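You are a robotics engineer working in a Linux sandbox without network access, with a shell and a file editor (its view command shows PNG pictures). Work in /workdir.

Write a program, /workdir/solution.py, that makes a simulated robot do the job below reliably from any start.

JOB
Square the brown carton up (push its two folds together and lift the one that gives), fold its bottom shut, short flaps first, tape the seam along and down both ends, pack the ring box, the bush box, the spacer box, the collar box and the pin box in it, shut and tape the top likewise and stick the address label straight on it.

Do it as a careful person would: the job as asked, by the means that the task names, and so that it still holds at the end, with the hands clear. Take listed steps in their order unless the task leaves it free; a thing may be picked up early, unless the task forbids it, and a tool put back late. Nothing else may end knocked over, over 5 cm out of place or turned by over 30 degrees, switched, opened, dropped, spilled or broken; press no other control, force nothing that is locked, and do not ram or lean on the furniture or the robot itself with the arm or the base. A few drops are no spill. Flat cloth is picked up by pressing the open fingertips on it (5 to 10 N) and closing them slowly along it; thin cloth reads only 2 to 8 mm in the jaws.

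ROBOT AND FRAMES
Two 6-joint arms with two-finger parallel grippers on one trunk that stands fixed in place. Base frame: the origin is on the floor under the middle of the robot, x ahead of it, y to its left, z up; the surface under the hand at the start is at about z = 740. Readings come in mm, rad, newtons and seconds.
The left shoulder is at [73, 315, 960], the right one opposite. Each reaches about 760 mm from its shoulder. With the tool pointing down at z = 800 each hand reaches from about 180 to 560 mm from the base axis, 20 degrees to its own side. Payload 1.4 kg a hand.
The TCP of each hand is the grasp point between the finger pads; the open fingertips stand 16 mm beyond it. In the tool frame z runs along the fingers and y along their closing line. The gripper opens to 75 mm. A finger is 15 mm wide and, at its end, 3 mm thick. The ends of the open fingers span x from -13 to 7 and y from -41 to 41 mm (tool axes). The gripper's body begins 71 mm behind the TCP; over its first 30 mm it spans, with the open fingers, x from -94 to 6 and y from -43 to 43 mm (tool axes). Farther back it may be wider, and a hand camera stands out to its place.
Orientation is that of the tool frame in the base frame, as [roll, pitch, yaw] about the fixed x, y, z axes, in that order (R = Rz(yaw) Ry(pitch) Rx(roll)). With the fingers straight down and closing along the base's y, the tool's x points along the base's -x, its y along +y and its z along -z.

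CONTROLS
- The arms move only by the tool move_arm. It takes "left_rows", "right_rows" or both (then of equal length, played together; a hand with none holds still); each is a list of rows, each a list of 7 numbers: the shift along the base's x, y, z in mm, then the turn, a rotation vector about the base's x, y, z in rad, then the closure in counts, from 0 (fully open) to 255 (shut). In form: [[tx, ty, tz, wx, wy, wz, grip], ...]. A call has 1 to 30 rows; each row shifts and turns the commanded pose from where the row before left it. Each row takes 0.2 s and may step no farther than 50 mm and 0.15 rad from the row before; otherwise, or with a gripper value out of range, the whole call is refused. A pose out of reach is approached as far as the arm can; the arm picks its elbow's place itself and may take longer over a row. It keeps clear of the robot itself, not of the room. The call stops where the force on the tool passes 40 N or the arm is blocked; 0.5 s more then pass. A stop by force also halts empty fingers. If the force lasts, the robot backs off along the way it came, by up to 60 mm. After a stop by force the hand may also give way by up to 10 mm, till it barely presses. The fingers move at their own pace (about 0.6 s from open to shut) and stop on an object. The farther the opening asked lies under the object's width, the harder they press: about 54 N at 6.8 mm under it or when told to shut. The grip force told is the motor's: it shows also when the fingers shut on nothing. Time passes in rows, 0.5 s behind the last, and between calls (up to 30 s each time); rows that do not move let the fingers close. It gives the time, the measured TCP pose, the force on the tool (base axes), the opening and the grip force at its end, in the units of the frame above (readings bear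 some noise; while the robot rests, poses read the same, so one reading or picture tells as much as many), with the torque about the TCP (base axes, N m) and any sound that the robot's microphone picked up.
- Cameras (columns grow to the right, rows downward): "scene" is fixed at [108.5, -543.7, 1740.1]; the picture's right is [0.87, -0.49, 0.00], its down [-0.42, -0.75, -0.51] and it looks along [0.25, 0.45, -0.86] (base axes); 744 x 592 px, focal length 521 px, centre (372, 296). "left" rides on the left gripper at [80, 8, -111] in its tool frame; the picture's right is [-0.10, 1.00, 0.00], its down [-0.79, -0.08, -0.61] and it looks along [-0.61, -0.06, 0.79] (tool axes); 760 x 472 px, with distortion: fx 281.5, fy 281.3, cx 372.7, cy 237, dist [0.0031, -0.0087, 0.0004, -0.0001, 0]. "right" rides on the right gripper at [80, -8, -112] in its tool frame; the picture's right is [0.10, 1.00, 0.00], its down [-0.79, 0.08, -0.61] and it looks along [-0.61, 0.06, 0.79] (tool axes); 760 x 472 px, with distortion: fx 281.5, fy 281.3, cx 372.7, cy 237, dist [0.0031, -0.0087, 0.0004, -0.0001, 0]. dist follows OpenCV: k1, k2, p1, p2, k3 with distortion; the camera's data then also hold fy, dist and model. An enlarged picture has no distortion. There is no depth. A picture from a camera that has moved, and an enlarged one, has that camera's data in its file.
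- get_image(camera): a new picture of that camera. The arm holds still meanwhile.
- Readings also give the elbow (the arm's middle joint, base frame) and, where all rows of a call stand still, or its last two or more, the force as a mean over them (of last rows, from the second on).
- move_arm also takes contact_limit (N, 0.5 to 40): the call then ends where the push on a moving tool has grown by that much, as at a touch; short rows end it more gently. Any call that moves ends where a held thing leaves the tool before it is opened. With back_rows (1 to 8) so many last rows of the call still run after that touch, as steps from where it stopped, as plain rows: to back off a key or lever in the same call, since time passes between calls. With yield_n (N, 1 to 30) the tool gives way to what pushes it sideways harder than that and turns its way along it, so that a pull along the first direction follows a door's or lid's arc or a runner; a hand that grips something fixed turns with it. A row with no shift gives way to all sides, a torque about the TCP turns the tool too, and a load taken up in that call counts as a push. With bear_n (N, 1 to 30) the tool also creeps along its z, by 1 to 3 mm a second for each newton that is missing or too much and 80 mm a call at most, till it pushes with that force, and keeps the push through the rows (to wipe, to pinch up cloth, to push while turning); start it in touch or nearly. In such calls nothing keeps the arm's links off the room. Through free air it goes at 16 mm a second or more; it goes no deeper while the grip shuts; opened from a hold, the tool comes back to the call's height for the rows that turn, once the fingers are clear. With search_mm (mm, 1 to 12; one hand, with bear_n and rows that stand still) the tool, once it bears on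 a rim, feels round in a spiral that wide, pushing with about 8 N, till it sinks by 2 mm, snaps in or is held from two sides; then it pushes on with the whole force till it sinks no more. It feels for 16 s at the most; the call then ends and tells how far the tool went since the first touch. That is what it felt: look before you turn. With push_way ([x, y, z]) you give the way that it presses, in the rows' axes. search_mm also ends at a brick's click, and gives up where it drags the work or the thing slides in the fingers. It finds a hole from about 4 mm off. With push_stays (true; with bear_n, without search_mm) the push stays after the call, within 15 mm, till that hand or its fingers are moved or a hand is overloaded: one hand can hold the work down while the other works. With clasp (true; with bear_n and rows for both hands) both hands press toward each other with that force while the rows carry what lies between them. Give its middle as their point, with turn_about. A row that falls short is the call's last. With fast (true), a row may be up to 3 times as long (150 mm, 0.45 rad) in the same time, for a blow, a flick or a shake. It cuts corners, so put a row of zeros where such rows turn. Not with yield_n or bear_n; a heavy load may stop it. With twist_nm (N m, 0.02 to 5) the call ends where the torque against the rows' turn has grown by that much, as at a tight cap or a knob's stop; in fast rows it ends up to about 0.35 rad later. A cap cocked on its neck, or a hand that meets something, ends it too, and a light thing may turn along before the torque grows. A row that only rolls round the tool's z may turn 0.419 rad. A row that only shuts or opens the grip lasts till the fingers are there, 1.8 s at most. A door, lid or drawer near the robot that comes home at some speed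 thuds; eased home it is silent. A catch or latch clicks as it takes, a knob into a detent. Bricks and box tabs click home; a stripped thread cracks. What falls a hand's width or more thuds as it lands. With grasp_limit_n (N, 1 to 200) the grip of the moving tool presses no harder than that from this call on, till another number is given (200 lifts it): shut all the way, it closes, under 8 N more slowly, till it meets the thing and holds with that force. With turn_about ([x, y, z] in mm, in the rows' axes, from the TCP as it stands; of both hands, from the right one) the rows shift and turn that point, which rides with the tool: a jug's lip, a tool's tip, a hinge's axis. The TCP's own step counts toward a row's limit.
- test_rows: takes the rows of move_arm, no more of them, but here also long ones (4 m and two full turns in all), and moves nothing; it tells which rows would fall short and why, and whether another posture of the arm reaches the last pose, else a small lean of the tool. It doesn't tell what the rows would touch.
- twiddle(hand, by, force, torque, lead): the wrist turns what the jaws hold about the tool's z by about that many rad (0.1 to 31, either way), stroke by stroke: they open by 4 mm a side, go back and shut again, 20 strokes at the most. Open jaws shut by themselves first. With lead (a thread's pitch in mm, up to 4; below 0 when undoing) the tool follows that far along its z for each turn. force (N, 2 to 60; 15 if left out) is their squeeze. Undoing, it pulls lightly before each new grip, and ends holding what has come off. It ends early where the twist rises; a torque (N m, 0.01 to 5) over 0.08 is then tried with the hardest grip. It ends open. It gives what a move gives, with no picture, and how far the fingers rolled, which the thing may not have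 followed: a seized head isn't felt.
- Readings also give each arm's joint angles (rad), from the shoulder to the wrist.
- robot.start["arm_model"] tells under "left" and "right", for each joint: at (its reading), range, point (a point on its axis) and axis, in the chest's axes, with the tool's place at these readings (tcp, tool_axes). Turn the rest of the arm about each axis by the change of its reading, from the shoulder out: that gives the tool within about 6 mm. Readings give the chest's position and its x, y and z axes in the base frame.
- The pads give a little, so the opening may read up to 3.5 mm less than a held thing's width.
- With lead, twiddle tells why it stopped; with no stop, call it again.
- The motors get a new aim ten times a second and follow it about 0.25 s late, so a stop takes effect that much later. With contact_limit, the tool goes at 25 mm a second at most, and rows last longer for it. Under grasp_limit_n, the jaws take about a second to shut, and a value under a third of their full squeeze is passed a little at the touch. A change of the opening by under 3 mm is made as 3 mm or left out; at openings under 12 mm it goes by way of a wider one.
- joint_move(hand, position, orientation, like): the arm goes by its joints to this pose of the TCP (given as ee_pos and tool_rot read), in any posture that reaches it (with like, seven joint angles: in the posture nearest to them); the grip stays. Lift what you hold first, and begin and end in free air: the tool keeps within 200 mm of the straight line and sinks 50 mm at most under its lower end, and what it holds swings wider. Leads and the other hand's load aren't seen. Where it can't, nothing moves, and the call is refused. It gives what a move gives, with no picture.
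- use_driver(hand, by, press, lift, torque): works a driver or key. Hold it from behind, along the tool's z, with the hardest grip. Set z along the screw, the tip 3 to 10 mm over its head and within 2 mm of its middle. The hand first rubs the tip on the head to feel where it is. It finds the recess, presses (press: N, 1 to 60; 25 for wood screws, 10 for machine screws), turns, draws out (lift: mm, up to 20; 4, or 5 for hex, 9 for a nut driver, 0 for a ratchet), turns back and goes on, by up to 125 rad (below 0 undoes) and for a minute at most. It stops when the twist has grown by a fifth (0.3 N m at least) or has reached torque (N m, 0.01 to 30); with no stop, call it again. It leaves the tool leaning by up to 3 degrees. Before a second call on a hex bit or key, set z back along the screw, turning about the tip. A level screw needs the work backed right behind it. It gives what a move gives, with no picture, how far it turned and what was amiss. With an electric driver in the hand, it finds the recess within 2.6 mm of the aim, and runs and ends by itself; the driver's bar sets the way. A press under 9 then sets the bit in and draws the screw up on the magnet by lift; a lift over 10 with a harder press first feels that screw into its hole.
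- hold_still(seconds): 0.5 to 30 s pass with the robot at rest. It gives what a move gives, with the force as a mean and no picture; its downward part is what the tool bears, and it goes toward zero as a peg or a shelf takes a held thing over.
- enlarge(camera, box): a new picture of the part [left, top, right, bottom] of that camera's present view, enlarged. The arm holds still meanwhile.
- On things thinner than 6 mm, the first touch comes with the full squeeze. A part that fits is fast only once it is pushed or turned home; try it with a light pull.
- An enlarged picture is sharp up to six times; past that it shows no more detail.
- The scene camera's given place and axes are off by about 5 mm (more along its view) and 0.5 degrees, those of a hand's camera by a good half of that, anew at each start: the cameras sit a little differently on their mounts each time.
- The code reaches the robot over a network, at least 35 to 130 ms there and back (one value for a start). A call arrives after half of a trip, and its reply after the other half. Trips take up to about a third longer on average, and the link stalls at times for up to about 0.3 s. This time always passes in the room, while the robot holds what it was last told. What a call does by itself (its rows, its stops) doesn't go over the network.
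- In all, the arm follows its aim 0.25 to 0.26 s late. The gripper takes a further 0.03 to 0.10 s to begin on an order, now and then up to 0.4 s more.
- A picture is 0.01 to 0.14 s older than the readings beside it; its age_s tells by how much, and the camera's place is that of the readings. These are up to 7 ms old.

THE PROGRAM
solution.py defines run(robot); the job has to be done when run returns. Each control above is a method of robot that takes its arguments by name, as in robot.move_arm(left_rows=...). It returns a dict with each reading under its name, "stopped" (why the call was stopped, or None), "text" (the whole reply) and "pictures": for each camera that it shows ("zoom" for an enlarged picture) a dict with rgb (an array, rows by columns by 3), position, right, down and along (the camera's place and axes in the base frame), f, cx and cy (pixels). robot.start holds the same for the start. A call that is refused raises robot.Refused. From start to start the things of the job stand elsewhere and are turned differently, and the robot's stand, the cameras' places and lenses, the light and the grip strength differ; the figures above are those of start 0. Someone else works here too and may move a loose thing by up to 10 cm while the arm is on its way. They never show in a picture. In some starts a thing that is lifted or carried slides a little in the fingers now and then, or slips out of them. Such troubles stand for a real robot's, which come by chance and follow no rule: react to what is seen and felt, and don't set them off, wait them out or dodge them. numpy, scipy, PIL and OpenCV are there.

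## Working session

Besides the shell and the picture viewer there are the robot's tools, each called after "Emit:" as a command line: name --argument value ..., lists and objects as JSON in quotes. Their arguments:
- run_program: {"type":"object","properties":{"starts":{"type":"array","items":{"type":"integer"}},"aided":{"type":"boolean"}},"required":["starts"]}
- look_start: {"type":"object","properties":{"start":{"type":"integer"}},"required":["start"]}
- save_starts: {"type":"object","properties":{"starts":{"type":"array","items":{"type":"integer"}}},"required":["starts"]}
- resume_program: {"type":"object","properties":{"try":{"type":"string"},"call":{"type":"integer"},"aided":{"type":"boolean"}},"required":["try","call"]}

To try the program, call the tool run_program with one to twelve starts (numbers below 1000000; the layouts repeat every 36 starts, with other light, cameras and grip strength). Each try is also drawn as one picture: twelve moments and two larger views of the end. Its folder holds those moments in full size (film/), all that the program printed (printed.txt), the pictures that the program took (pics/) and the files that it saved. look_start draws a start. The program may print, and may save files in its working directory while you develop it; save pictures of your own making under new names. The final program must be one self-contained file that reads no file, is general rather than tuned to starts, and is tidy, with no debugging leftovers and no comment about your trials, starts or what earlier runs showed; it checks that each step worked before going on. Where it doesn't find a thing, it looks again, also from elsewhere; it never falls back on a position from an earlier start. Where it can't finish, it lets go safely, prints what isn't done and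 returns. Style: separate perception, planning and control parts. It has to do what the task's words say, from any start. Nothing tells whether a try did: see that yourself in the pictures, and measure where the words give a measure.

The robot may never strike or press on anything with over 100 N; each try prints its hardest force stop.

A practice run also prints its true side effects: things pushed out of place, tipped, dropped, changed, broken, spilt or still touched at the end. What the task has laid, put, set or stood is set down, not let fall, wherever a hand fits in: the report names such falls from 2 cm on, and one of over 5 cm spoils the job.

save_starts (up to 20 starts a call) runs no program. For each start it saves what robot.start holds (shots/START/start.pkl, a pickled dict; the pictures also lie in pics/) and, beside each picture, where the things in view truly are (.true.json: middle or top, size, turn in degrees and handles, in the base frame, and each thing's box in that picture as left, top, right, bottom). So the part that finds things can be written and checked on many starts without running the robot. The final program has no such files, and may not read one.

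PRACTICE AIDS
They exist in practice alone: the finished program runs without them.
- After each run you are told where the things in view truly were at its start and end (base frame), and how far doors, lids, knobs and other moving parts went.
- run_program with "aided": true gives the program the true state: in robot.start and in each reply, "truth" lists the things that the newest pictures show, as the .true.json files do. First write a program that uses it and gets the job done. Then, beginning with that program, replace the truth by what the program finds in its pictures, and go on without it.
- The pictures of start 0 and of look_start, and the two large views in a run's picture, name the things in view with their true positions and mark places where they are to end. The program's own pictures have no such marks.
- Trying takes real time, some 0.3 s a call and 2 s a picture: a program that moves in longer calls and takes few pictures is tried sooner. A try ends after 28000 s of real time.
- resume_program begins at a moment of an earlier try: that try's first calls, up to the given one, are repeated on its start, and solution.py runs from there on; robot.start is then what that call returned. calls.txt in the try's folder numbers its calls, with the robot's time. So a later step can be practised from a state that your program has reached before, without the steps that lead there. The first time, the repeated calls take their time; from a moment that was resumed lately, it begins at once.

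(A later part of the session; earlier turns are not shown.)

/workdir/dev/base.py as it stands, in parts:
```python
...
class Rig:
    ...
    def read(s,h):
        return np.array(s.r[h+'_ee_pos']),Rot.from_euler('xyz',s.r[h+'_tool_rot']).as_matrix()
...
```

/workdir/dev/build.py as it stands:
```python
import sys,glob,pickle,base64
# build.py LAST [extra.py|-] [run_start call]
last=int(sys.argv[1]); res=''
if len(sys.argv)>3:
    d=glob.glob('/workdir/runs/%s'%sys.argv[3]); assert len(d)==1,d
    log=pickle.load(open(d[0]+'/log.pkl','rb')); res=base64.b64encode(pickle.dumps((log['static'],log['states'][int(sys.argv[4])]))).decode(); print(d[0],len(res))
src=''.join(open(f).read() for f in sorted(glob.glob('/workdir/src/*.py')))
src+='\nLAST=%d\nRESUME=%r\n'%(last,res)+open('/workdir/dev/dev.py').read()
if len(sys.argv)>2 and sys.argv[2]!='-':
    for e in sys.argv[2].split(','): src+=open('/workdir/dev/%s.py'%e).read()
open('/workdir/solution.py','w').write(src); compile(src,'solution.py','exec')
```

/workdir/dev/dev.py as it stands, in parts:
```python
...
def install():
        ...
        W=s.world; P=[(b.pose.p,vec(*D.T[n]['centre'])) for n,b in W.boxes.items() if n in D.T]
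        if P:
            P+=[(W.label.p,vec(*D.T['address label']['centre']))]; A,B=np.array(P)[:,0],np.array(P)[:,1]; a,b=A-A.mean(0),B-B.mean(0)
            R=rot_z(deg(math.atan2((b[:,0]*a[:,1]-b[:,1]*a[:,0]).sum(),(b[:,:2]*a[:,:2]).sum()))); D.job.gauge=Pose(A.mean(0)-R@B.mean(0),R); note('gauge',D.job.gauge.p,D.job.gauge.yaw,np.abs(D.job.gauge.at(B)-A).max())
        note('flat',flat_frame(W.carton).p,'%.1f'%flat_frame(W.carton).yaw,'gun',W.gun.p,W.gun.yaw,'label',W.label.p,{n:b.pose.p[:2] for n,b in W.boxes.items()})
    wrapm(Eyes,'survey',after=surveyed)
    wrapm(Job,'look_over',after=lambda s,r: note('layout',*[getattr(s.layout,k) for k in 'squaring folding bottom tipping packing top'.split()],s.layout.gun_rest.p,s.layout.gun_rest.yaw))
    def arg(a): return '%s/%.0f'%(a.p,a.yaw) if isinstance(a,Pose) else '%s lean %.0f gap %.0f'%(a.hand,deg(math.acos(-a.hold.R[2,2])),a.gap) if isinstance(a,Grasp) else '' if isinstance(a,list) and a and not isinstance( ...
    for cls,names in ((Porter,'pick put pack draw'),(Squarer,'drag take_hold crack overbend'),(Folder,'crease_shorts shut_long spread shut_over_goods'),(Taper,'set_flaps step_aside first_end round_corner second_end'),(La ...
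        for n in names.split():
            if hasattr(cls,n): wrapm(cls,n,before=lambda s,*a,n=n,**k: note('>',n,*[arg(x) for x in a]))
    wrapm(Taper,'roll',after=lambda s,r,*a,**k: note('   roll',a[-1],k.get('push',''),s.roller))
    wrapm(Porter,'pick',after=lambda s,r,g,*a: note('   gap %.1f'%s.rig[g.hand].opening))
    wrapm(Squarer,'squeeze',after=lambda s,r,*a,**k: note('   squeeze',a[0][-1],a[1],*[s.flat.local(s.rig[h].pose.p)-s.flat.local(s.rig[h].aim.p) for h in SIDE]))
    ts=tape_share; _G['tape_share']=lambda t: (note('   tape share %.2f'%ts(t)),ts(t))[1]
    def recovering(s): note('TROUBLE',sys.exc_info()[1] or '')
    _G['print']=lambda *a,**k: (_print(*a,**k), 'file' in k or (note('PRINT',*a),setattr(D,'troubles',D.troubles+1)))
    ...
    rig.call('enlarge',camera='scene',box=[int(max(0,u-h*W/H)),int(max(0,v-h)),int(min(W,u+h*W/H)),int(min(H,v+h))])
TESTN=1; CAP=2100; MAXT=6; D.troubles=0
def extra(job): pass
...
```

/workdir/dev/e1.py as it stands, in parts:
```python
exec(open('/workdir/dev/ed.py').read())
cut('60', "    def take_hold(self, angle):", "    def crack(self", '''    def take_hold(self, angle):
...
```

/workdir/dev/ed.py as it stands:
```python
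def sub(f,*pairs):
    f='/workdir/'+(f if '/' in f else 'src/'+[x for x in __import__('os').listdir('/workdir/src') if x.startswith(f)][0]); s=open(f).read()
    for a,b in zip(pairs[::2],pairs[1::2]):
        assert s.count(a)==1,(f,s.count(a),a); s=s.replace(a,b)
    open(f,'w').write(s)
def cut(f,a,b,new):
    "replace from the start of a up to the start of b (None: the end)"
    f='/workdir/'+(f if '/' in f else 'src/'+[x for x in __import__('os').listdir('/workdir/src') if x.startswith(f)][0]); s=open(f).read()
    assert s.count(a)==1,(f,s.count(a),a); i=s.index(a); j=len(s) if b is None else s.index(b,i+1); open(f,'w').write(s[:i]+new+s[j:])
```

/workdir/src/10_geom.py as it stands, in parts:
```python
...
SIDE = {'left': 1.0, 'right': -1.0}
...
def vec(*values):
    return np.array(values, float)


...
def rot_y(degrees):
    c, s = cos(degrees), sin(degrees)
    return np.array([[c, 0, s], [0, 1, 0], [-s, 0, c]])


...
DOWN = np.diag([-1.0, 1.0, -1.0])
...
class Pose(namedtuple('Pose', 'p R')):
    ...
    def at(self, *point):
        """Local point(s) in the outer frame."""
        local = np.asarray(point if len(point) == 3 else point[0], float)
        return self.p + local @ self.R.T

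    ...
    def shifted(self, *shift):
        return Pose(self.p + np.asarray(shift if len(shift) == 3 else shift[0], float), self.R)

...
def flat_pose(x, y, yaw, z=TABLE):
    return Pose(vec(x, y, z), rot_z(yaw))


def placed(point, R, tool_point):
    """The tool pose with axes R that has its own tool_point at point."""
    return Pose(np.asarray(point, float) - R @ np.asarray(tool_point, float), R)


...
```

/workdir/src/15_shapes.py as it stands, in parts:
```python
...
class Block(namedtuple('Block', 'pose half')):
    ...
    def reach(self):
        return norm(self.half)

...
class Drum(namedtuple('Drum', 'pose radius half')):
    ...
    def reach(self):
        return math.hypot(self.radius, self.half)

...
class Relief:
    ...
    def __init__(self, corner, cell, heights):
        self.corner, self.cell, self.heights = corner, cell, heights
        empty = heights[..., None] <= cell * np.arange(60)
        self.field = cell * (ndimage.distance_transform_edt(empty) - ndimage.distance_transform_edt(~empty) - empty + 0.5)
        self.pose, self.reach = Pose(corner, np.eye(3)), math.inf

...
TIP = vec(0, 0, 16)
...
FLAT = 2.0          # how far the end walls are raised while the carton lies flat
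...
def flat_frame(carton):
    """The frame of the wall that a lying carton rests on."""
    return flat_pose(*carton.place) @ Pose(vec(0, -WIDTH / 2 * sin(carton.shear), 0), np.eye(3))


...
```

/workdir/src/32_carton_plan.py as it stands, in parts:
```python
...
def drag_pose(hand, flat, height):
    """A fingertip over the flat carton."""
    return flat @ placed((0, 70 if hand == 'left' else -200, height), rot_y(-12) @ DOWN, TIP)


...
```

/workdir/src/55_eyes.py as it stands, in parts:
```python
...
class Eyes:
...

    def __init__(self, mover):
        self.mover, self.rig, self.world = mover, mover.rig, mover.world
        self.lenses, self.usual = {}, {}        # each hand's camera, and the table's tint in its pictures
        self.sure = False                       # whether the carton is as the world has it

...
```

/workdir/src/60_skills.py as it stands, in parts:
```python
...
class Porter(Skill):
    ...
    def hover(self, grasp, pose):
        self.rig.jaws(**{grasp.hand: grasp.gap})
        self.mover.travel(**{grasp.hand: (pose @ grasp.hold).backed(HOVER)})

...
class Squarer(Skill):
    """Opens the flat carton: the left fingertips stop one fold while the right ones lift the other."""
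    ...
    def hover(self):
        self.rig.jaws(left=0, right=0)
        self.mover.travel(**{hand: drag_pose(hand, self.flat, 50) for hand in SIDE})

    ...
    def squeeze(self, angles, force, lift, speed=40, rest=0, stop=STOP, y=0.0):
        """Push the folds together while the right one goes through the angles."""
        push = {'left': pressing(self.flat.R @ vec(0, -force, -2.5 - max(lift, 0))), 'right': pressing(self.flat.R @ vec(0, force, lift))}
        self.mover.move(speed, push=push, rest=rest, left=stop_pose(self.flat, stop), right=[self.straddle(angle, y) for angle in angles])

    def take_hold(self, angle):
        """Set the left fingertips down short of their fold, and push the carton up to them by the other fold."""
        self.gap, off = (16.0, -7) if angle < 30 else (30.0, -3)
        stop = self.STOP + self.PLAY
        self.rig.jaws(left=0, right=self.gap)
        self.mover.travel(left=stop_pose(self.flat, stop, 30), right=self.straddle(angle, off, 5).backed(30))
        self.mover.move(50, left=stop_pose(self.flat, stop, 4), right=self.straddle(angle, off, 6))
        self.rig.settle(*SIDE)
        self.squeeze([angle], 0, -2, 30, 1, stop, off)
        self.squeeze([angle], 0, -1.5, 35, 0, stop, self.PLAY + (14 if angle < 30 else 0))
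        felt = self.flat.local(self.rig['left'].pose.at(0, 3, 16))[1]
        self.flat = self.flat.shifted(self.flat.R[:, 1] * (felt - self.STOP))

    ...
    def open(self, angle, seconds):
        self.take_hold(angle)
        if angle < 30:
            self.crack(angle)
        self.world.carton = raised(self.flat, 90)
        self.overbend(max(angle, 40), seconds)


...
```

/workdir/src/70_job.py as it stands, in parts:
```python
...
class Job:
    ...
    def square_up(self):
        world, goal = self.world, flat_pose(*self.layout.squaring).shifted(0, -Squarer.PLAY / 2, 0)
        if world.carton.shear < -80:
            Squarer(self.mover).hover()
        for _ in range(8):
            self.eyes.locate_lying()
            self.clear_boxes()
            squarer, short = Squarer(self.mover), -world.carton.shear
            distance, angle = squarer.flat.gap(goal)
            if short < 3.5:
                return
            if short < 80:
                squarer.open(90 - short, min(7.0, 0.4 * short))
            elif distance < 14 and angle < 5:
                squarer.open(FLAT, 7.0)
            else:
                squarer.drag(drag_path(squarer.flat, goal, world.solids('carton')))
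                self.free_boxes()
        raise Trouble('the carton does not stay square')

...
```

```bash
cd /workdir; grep -B14 -A6 "passed its limit" runs/099_start92/trace.txt | cut -c1-330 | head -30; grep -B10 -A10 "passed its limit" runs/099_start103/trace.txt | cut -c1-330 | head -30; grep -h -c "passed its limit" runs/09[3-9]*/trace.txt | tr '\n' ' '; grep -H "PRINT.*passed its limit" runs/09[3-9]*/trace.txt | cut -c1-130
```

```text
 203   332s    squeeze 10 23 [-2.2 -2.9 -2.2] [-3.8 10.1  8.4]
 204   333s    squeeze 12 7 [-3.3 -0.8 -2.9] [-3.3  7.5  4.6]
 205   336s    squeeze 40.0 5.5 [-1.5  2.4 -2.9] [ 1.9 -9.1 -2.9]
 205   336s > overbend 40 7.0
 206   339s    squeeze 90.0 5 [-5.  -4.3 -3. ] [-3.9 16.1  9.8]
 207   341s    squeeze 108.0 4.5 [-3.9 -3.3 -1.6] [-3.6 13.8  3.8]
 215   362s carton [417.9 -18.9  -3.8] z 828 up 0.01 shear 3.2 l=1 r=0 n=-0 f=1 fit 0.91 moved [ 1.  90.3 -3. ] err [ 1.7  0.5 -0.5] | bb=0 fb=0 lb=0 rb=0 bt=-0 lt=1 bw=88 lw=92 0.3s
 215   362s == 3 fold the bottom shut
 215   362s > carry 
 229   389s carton [396.6   5.3   0.5] z 876 up 1.00 shear 3.4 l=1 r=1 n=1 f=1 fit 0.81 moved [-3.4  5.3  0.3] err [ 4.7  4.  -0.1] | bb=0 fb=0 lb=0 rb=1 bt=-0 lt=1 bw=90 lw=90 0.2s
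 229   389s > crease_shorts {'left': 1.0, 'right': -1.0}
 240   412s carton [400.9  -1.3  -0.1] z 877 up 1.00 shear 2.4 l=95 r=91 n=-1 f=2 fit 0.89 moved [ 4.3 -6.6 -0.7] err [ 5.  -6.2  0.8] | bb=0 fb=0 lb=91 rb=91 lt=1 bw=90 lw=90 rw=90 0.8s
 245   423s > shut_long left
 253   438s > shut_long right
 255   442s   !! stopped stopped in row 11 (right hand): the force on the tool passed its limit at 40 N (the readings are from after the stop); the commanded pose is now the measured one ('left', array([ 1.1,  1.5, -0.4]), array([34.2,  6.4,  0.6])) ('right', array([2.3, 0.1, 3.6]), array([-26.3,   5. ,  23.9]))
 255   442s PRINT fold the bottom shut: stopped in row 11 (right hand): the force on the tool passed its limit at 40 N (the readings are from after the stop); the commanded pose is now the measured one
 255   442s > recover
 263   451s carton [463.    8.   12.5] z 877 up 1.00 shear -1.4 l=93 r=90 n=11 f=48 fit 0.94 moved [62.1  9.3 12.6] err [ 1.7 -2.2  0.7] | bb=47 fb=11 lb=91 rb=91 lt=1 bw=92 lw=88 rw=88 0.5s
 263   451s > carry 
 277   474s carton [402.8   0.4   1.1] z 877 up 1.00 shear -1.5 l=93 r=90 n=11 f=48 fit 0.88 moved [2.8 0.4 1.1]  | bb=47 fb=11 lb=91 rb=91 lt=1 rt=0 lw=88 rw=88 0.2s
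 282   487s > shut_long right
 289   497s carton [408.6   4.3   1.6] z 877 up 1.00 shear -0.7 l=89 r=87 n=44 f=46 fit 0.94 moved [5.8 3.9 0.5] err [3.6 4.3 0.6] | bb=47 fb=47 lb=91 rb=91 lt=1 bw=92 lw=88 rw=88 0.5s
 687  1234s > put right lean 0 gap 54 [ 390. -420.  769.]/-90
 699  1254s carton [455.7 -84.4  28. ] z 793 up 1.00 shear -0.8 l=93 r=95 n=88 f=90 fit 0.94 moved [0.3 0.8 0.1] err [0.3 0.7 1.5] | bb=90 rb=90 bt=90 ft=90 lt=90 rt=91 bw=90 lw=90 rw=90 0.5s
 699  1254s    tape share 1.00
 699  1254s    tape share 1.00
 702  1257s    tape share 1.00
 702  1257s == 13 stick the label on
 707  1271s address label [648.  315.2 815. ] -18 err [-0.3 -2.3  0. ] -0.0 tilt 0
 707  1271s > peel
 717  1290s > bring
 722  1303s > stick
 732  1318s   !! stopped stopped in row 5 (right hand): the force on the tool passed its limit at 40 N (the readings are from after the stop); the commanded pose is now the measured one ('left', array([-0.7,  1.9,  0.6]), array([0.7, 1.7, 0.8])) ('right', array([0.6, 0. , 0.4]), array([-2.4, -4.6,  2.3]))
 732  1318s PRINT stick the label on: stopped in row 5 (right hand): the force on the tool passed its limit at 40 N (the readings are from after the stop); the commanded pose is now the measured one
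 732  1318s > recover
 739  1328s carton [449.8 -81.5  26.5] z 794 up 1.00 shear -1.2 l=91 r=91 n=59 f=88 fit 0.91 moved [-5.9  2.8 -1.5] err [1.4 0.1 1.6] | bb=90 fb=90 lb=90 bt=90 ft=90 lt=90 rt=91 bw=90 lw=90 0.5s
 739  1328s > bring
 742  1334s > stick
 768  1373s carton [451.4 -81.9  26.4] z 792 up 1.00 shear -0.9 l=91 r=91 n=59 f=88 fit 0.76 moved [ 1.7 -0.4 -0.2] err [ 2.6 -0.4 -0. ] | bb=90 rb=90 bt=90 ft=90 lt=90 rt=91 bw=90 lw=90 rw=90 0.2s
 772  1379s carton [450.5 -82.2  26.8] z 792 up 1.00 shear -1.3 l=91 r=91 n=58 f=88 fit 0.77 moved [ 0.7 -0.7  0.3] err [ 1.6 -0.6  0.4] | bb=90 rb=90 bt=90 ft=90 lt=90 rt=91 bw=90 lw=90 rw=90 0.4s
 772  1379s == 14 gun back
 778  1396s red tape gun [ 386.2 -418.4  769. ] -92 err [0.1 2.2 0. ] 0.9 tilt 0
 778  1396s > pick right lean 0 gap 54 [ 386.2 -418.4  769. ]/-92  4.0 [ 397.9 -518.9  769. ]
 784  1408s    gap 21.9
0 0 0 0 0 0 0 0 0 0 0 0 0 0 0 0 0 0 0 0 0 0 0 0 0 0 0 2 0 2 0 0 0 0 0 0 2 2 0 0 0 0 2 runs/097_start92/trace.txt: 150   255s PRINT make room: stopped in row 11 (left hand): the force on the tool passed its limit at 4
runs/097_start97/trace.txt: 156   260s PRINT square the carton up: stopped in row 6 (right hand): the force on the tool passed its
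runs/099_start103/trace.txt: 732  1318s PRINT stick the label on: stopped in row 5 (right hand): the force on the tool passed its 
runs/099_start105/trace.txt: 186   304s PRINT square the carton up: stopped in row 2 (right hand): the force on the tool passed it
runs/099_start92/trace.txt: 255   442s PRINT fold the bottom shut: stopped in row 11 (right hand): the force on the tool passed it
```

```bash
cd /workdir; cat src/40_ctrl.py; cat dev/fo.py
```

```text
# =============================================================================
# Control: soft arms with friction
# =============================================================================

JOINT_READINGS = [0, 1, 3, 4, 5, 6]
JOINT_DRAG = vec(0.33, 0.27, 0.35, 0.50, 0.72, 0.75)      # degrees that friction holds a joint back ...
DRAG_BY_LOAD = vec(0.09, 0.095, 0.09, 0.33, 0.33, 0.33)   # ... and more for each N m that it bears
JOINT_SAG = vec(0.05, -0.08, -0.28, 0.1, 0, 0)
JOINT_FLEX = vec(0.05, 0.055, 0.03, 0.21, 0.3, 0.3)       # degrees for each N m that the readings do not show
BACKLASH = vec(0.18, 0.05, 0.05, 0.04, 0.11, 0.06)
LINK_WEIGHTS = ((11.8, (0, 0, 132)), (9.8, (130, 0, 50)), (4.4, (70, 0, 40)), (3.9, (30, 0, 0)), (7.4, (-40, 0, -80)))
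ROW_TIME, ROW_SHIFT, ROW_TURN, CALL_ROWS = 0.2, 48.0, 8.3, 30
OPEN, SHUT, FULL_GAP = 0, 255, 75.0


def closure(gap):
    return int(round(np.clip(SHUT * (1 - gap / FULL_GAP), OPEN, SHUT)))


def row_between(start, end):
    return np.r_[end.p - start.p, to_rotvec(end.R @ start.R.T)]


def weight_torques(hand, q):
    """What the arm's own weight asks of the shoulder, elbow and wrist."""
    links = arm_links(hand, q)
    way = links[0].R[:, 0] * cos(q[1]) + links[0].R[:, 2] * sin(q[1])
    torques = np.zeros(6)
    for j in range(3):
        torques[j + 1] = -sum(weight * (link.at(middle) - links[j].p) @ way
                              for link, (weight, middle) in list(zip(links, LINK_WEIGHTS))[j:]) / 1000
    return torques


class Arm:
    """One arm's state: where it is wanted, what was sent and what it reads."""

    def __init__(self, hand, reply):
        self.hand = hand
        self.fault = np.zeros(12)       # true less read: joint angles, the camera's place and its turn
        self.lead = np.zeros(6)         # added to the command to overcome friction
        self.torque = np.zeros(6)       # what the joints are asked to exert on the world
        self.load = None                # weight and its middle (tool frame) of what is carried
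        self.carried = []               # its shape (tool frame)
        self.grip = OPEN
        self.take(reply)
        self.forget_command()

    def take(self, reply):
        self.read = np.degrees(np.array(reply[self.hand + '_joint angles'])[JOINT_READINGS])
        self.opening = float(reply[self.hand + '_finger_gap'])
        self.force = np.array(reply[self.hand + '_force'], float)

    def forget_command(self):
        """Take the arm's present place as its command, as after a stop."""
        self.lead, self.torque = np.zeros(6), np.zeros(6)
        self.aim = self.pose
        self.sent, self.homed = tool_pose(self.hand, self.read), False

    def correct(self, fault):
        """Take on newly learnt faults; the arm stays where it is."""
        self.aim = tool_pose(self.hand, solve_arm(self.hand, self.aim)[0] + fault[:6] - self.fault[:6])
        self.fault = fault

    def bend(self, q):
        return -JOINT_FLEX * (weight_torques(self.hand, q) + self.torque) - BACKLASH * np.clip(self.lead / 0.3, -1, 1)

    @property
    def q(self):
        return self.read + self.fault[:6] + self.bend(self.read)

    @property
    def pose(self):
        return tool_pose(self.hand, self.q)

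    @property
    def body(self):
        return Body(self.hand, solve_arm(self.hand, self.aim)[0], self.opening, self.carried)

    @property
    def miss(self):
        """Joint angles still missing to the aim."""
        return solve_arm(self.hand, self.aim)[0] - self.q

    def drag(self, q):
        return JOINT_DRAG + DRAG_BY_LOAD * np.abs(weight_torques(self.hand, q) + self.torque)

    def command(self, q):
        q = q - self.fault[:6] - self.bend(q) + JOINT_SAG + self.lead + np.degrees(self.torque / JOINT_STIFFNESS)
        return tool_pose(self.hand, np.clip(q, LIMITS[:, 0] + 0.3, LIMITS[:, 1] - 0.3))

    def commands(self, path, push):
        """Poses to send so that the tool truly follows path while exerting push(pose)."""
        before = solve_arm(self.hand, self.aim)[0]
        before -= np.clip(self.miss, -0.6, 0.6)
        torque, out = self.torque, []
        for i, pose in enumerate(path):
            q = solve_arm(self.hand, pose)[0]
            asked = push(pose) if push else np.zeros(6)
            if self.load:
                asked = asked + wrench(pose, self.load[0] * UP, self.load[1])
            share = min(1.0, (i + 1) / min(3, len(path)))
            self.torque = torque + share * (joint_torques(self.hand, q, asked) - torque)
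            drag = 0.95 * self.drag(q)
            self.lead = np.clip(self.lead + 5 * (q - before), -drag, drag)
            out.append(self.command(q))
            before = q
        self.aim = path[-1]
        return out

    def nudges(self):
        """Poses to send that ease each joint up to its aim."""
        q, miss = solve_arm(self.hand, self.aim)[0], self.miss
        drag, way = self.drag(q), np.sign(miss)
        short = way * self.lead > 0.7 * drag
        lead = np.where(short, self.lead + 0.9 * miss, 0.85 * drag * way)
        lead = np.clip(np.where(np.abs(miss) > 0.15, lead, self.lead), -3.5, 3.5)
        start, out = self.lead, []
        for share in (0.55, 0.8, 0.93, 1.0):
            self.lead = start + share * (lead - start)
            out.append(self.command(q))
        return out


def timed(routes, speed, turn_speed):
    """Sample the hands' routes (equally many waypoints each) once a row, easing in and out."""
    count = len(next(iter(routes.values())))
    spans = []
    for i in range(count - 1):
        gaps = [route[i].gap(route[i + 1]) for route in routes.values()]
        spans.append(max(1e-6, max(max(d / speed, a / turn_speed) for d, a in gaps)))
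    marks = np.r_[0, np.cumsum(spans)]
    rows = int(math.ceil(marks[-1] / ROW_TIME + 1.2))
    weights = np.ones(rows)
    weights[0], weights[-1] = 0.6, 0.3
    if rows > 3:
        weights[-2] = 0.7
    places = np.interp(np.cumsum(weights) / weights.sum() * marks[-1], marks, np.arange(count))
    paths = {}
    for hand, route in routes.items():
        index = np.minimum(places.astype(int), count - 2)
        paths[hand] = [route[i].toward(route[i + 1], s - i) for i, s in zip(index, places)]
    return paths


class Rig:
    """Both arms and the cameras."""

    def __init__(self, robot):
        self.robot = robot
        self.arms = {hand: Arm(hand, robot.start) for hand in SIDE}
        self.stopped, self.heard = None, ''

    def __getitem__(self, hand):
        return self.arms[hand]

    def call(self, name, **arguments):
        reply = getattr(self.robot, name)(**arguments)
        if 'left_joint angles' in reply:
            for arm in self.arms.values():
                arm.take(reply)
        text = reply.get('text') or ''
        self.heard += ''.join(line for line in text.split('\n') if line.startswith('heard'))
        self.stopped = reply.get('stopped') or ('out of reach' if 'out of reach' in text else None)
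        return reply

    def listen(self):
        """What has been heard since the last listening."""
        heard, self.heard = self.heard, ''
        return heard

    def rows(self, commands):
        """Each hand's rows for the commanded poses; too long steps are split."""
        rows = {hand + '_rows': [] for hand in commands}
        for step in zip(*commands.values()):
            gaps = [self[hand].sent.gap(pose) for hand, pose in zip(commands, step)]
            parts = max(1, int(math.ceil(max(max(d / ROW_SHIFT, a / ROW_TURN) for d, a in gaps))))
            for hand, pose in zip(commands, step):
                arm = self[hand]
                rows[hand + '_rows'] += [(row_between(arm.sent, pose) / parts).tolist() + [arm.grip]] * parts
                arm.sent = pose
        return rows

    def send(self, commands, **options):
        """Play the commanded poses. False if the robot stopped early."""
        rows = self.rows(commands)
        for first in range(0, max(map(len, rows.values())), CALL_ROWS):
            self.call('move_arm', **{name: part[first:first + CALL_ROWS] for name, part in rows.items()}, **options)
            if self.stopped:
                for arm in self.arms.values():
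                    arm.forget_command()
                return False
        return True

    def commands(self, speed=150.0, turn=32.0, push=None, rest=0, **routes):
        """What to send for straight lines through the given waypoints, hands in step."""
        routes = {hand: [route] if isinstance(route, Pose) else list(route) for hand, route in routes.items()}
        longest = max(len(route) for route in routes.values())
        routes = {hand: [self[hand].aim] + route + route[-1:] * (longest - len(route))
                  for hand, route in routes.items()}
        return {hand: self[hand].commands(path + path[-1:] * rest, (push or {}).get(hand))
                for hand, path in timed(routes, speed, turn).items()}

    def move(self, *arguments, **routes):
        return self.send(self.commands(*arguments, **routes))

    def allows(self, *arguments, **routes):
        """Whether the robot would go through with that move."""
        trial = copy(self)
        trial.arms = {hand: copy(arm) for hand, arm in self.arms.items()}
        rows = trial.rows(trial.commands(*arguments, **routes))
        return 'every row is in reach' in self.call('test_rows', **{name: part[:CALL_ROWS] for name, part in rows.items()})['text']

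    def swing(self, speed=210.0, turn=42.0, **ways):
        """Move through the given postures along straight lines in joint space."""
        routes = {}
        for hand, way in ways.items():
            way = np.array([self[hand].body.q] + list(way))
            marks = np.cumsum([0] + [joint_span(a, b) + 1e-6 for a, b in zip(way, way[1:])])
            places = np.linspace(0, marks[-1], 41)[1:]
            postures = np.column_stack([np.interp(places, marks, angles) for angles in way.T])
            routes[hand] = [tool_pose(hand, q) for q in postures]
        return self.move(speed, turn, **routes)

    def settle(self, *hands, within=1.5, tries=2):
        """Nudge free hands until they read where they are wanted."""
        for _ in range(tries):
            gaps = {hand: self[hand].aim.gap(self[hand].pose) for hand in hands}
            commands = {hand: self[hand].nudges() for hand, (distance, angle) in gaps.items()
                        if distance > within or angle > within / 2}
            if not commands or not self.send(commands):
                break

    def jaws(self, rows=1, limit=None, **gaps):
        """Set the openings (mm) while the arms stand still."""
        for hand, gap in gaps.items():
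            self[hand].grip = closure(gap)
        options = {} if limit is None else {'grasp_limit_n': limit}
        return self.send({hand: [self[hand].sent] * rows for hand in gaps}, **options)

    def look(self, *hands):
        """The views of the hands' cameras once the arms have come to rest."""
        self.send({hand: [self[hand].sent] for hand in hands})
        views = []
        for hand in hands:
            arm = self[hand]
            picture = self.call('get_image', camera=hand)['pictures'][hand]
            view = View(hand, picture, arm.read, arm.bend(arm.read), arm.opening)
            view.pose = camera_pose(view, arm.fault)
            views.append(view)
        return views

    def home(self, hand):
        """Make a small move by the joints, after which the robot's command is known exactly."""
        arm = self[hand]
        q = np.clip(arm.read - vec(0, 0, 0, 2, 0, 0), LIMITS[:, 0] + 5, LIMITS[:, 1] - 5)
        sent = tool_pose(hand, q)
        try:
            self.call('joint_move', hand=hand, position=[float(v) for v in sent.p],
                      orientation=[float(v) for v in Rotation.from_matrix(sent.R).as_euler('xyz')],
                      like=[float(v) for v in np.radians(np.insert(q, 2, 0.0))])
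        except self.robot.Refused:
            return
        arm.forget_command()
        if not self.stopped:
            arm.sent, arm.homed = sent, True
exec(open('/workdir/dev/lib.py').read())
r=Run(sys.argv[1])
for n in range(int(sys.argv[2]),int(sys.argv[3])+1):
    c=r.calls.get(n)
    if c and c[1]=='move_arm': print(n,*['%s F%s g%.0f e%s q%s'%(h[0],vec(*c[2][h+'_force']),c[2][h+'_finger_gap'],c[3][h][1]-c[3][h][0],np.degrees(np.array(c[2][h+'_joint angles'])[JOINT_READINGS]).round().astype(int)) for h in (sys.argv[4:] or SIDE)])
```

```bash
cd /workdir; grep -n "SHOULDER" src/15_shapes.py src/10_geom.py | head; cat > /tmp/e3.py <<'E'
exec(open('/workdir/dev/ed.py').read())
sub('32','''    """A fingertip over the flat carton."""
    return flat @ placed((0, 70 if hand == 'left' else -200, height), rot_y(-12) @ DOWN, TIP)
''','''    """A fingertip over the flat carton. The hand leans the more, the farther it has to reach."""
    point = vec(0, 70 if hand == 'left' else -200, height)
    x, y, _ = flat.at(point)
    return flat @ placed(point, rot_y(-np.interp(math.hypot(x - 73, y - 315 * SIDE[hand]), (495, 560), (12, 32))) @ DOWN, TIP)
''')
sub('60','''    def __init__(self, mover):
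        super().__init__(mover)
        self.flat, self.gap = flat_frame(self.world.carton), 16.0
''','''    def __init__(self, mover, firm=False):
        super().__init__(mover)
        self.flat, self.gap = flat_frame(self.world.carton), 16.0
        self.shove, self.press = (25.0, 5.0) if firm else (14.0, 2.5)       # how far it is pushed up to the stop; the stop's press
''',"-2.5 - max(lift, 0)","-self.press - max(lift, 0)","self.PLAY + (14 if angle < 30 else 0)","self.PLAY + (self.shove if angle < 30 else 0)")
sub('70','''            Squarer(self.mover).hover()
        for _ in range(8):''','''            Squarer(self.mover).hover()
        for _ in range(10):''',"squarer, short = Squarer(self.mover), -world.carton.shear","squarer, short = Squarer(self.mover, firm), -world.carton.shear",
'''                squarer.open(FLAT, 7.0)
''','''                squarer.open(FLAT, 7.0)
                firm = not firm
''',"        world, goal = self.world, flat_pose(*self.layout.squaring).shifted(0, -Squarer.PLAY / 2, 0)\n","        world, goal, firm = self.world, flat_pose(*self.layout.squaring).shifted(0, -Squarer.PLAY / 2, 0), False\n")
E
python3 /tmp/e3.py; export OMP_NUM_THREADS=1; (python3 dev/mock.py 0 0 33 32 34 & python3 dev/mock.py 0 0 35 2 7; wait)
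```

```text
src/15_shapes.py:104:SHOULDERS = [drum(ORIGIN, (60, 300 * side, 1000), 68, 150) for side in SIDE.values()]
33 0 moves 812 cpu 35 [5, 3, 3, 5, 3, 1, 1, 1, 1, 1, 1, 5, 1, 2, 0] ['put l [410. 410.]', 'put l [494. 410.]', 'draw left lean 10 [612. 423.]->[559. 437.]', "REACH left -8.3 in ['mock', 'attempt', 'fold_bottom', 'crease_longs', 'move']", 'packR']
35 0 moves 803 cpu 37 [3, 5, 4, 5, 4, 1, 1, 1, 1, 1, 2, 5, 2, 3, 0] ['put r [ 382. -396.]', 'draw left lean 10 [468. 324.]->[439. 317.]', 'put l [340. 438.]', 'packR']
32 0 moves 798 cpu 36 [4, 4, 3, 5, 3, 1, 2, 1, 2, 1, 1, 5, 1, 3, 0] ['put l [382. 382.]', 'put r [ 466. -396.]', 'packR']
2 0 moves 850 cpu 39 [8, 5, 3, 5, 3, 2, 2, 1, 1, 1, 1, 5, 2, 1, 0] ['put r [ 298. -494.]', 'put l [382. 382.]', 'put l [312. 438.]', 'put l [312. 326.]', 'put l [382. 452.]', 'draw left lean 10 [312. 438.]->[312. 408.]', 'packR']
34 0 moves 825 cpu 39 [8, 3, 4, 5, 4, 1, 2, 1, 1, 1, 1, 5, 2, 1, 0] ['put l [312. 508.]', 'put l [312. 312.]', 'put l [396. 368.]', 'draw right lean 10 [ 394. -571.]->[ 394. -516.]', 'packR']
7 0 moves 834 cpu 45 [15, 3, 3, 5, 4, 1, 2, 1, 1, 1, 1, 5, 2, 1, 0] ['put l [312. 522.]', 'put l [466. 326.]', 'put r [ 466. -438.]', 'put l [326. 340.]', 'packR']
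```

```bash
cd /workdir; sed -i 's/CAP=2100; MAXT=6/CAP=2400; MAXT=7/; s/set_flaps step_aside first_end/set_flaps step_aside approach first_end/' dev/dev.py; cat > dev/unused.py <<'E'
import ast,glob,re,collections
src=''.join(open(f).read() for f in sorted(glob.glob('/workdir/src/*.py')))
t=ast.parse(src); defs=[]
for n in ast.walk(t):
    if isinstance(n,(ast.FunctionDef,ast.ClassDef)): defs.append(n.name)
    if isinstance(n,(ast.Import,ast.ImportFrom)): defs+=[a.asname or a.name for a in n.names]
for n in t.body:
    if isinstance(n,ast.Assign):
        defs+=[x.id for tt in n.targets for x in ast.walk(tt) if isinstance(x,ast.Name)]
use=collections.Counter()
for n in ast.walk(t):
    if isinstance(n,ast.Name) and isinstance(n.ctx,ast.Load): use[n.id]+=1
    if isinstance(n,ast.Attribute): use[n.attr]+=1
print('unused',sorted({d for d in defs if not use[d] and not d.startswith('__')}))
import builtins
bound=set(defs)|set(dir(builtins))
for n in ast.walk(t):
    if isinstance(n,ast.Name) and isinstance(n.ctx,ast.Store): bound.add(n.id)
    if isinstance(n,ast.arg): bound.add(n.arg)
    if isinstance(n,ast.ExceptHandler) and n.name: bound.add(n.name)
print('undefined',sorted({n.id for n in ast.walk(t) if isinstance(n,ast.Name) and n.id not in bound}))
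for f in ast.walk(t):
    if isinstance(f,ast.FunctionDef):
        loads={n.id for n in ast.walk(f) if isinstance(n,ast.Name) and isinstance(n.ctx,ast.Load)}
        st={n.id for n in ast.walk(f) if isinstance(n,ast.Name) and isinstance(n.ctx,ast.Store)}|{a.arg for a in f.args.args}
        u=st-loads-{'_','self'}
        if u: print(f.name,u)
print('long',[(i+1,len(l)) for i,l in enumerate(src.split('\n')) if len(l)>140])
E
python3 dev/unused.py; python3 dev/build.py 14 - && echo built
```

```text
unused ['least_squares', 'run']
undefined []
long [(1505, 142), (1626, 141), (1752, 141), (1771, 146), (1922, 145), (2608, 142), (2617, 145)]
built
```

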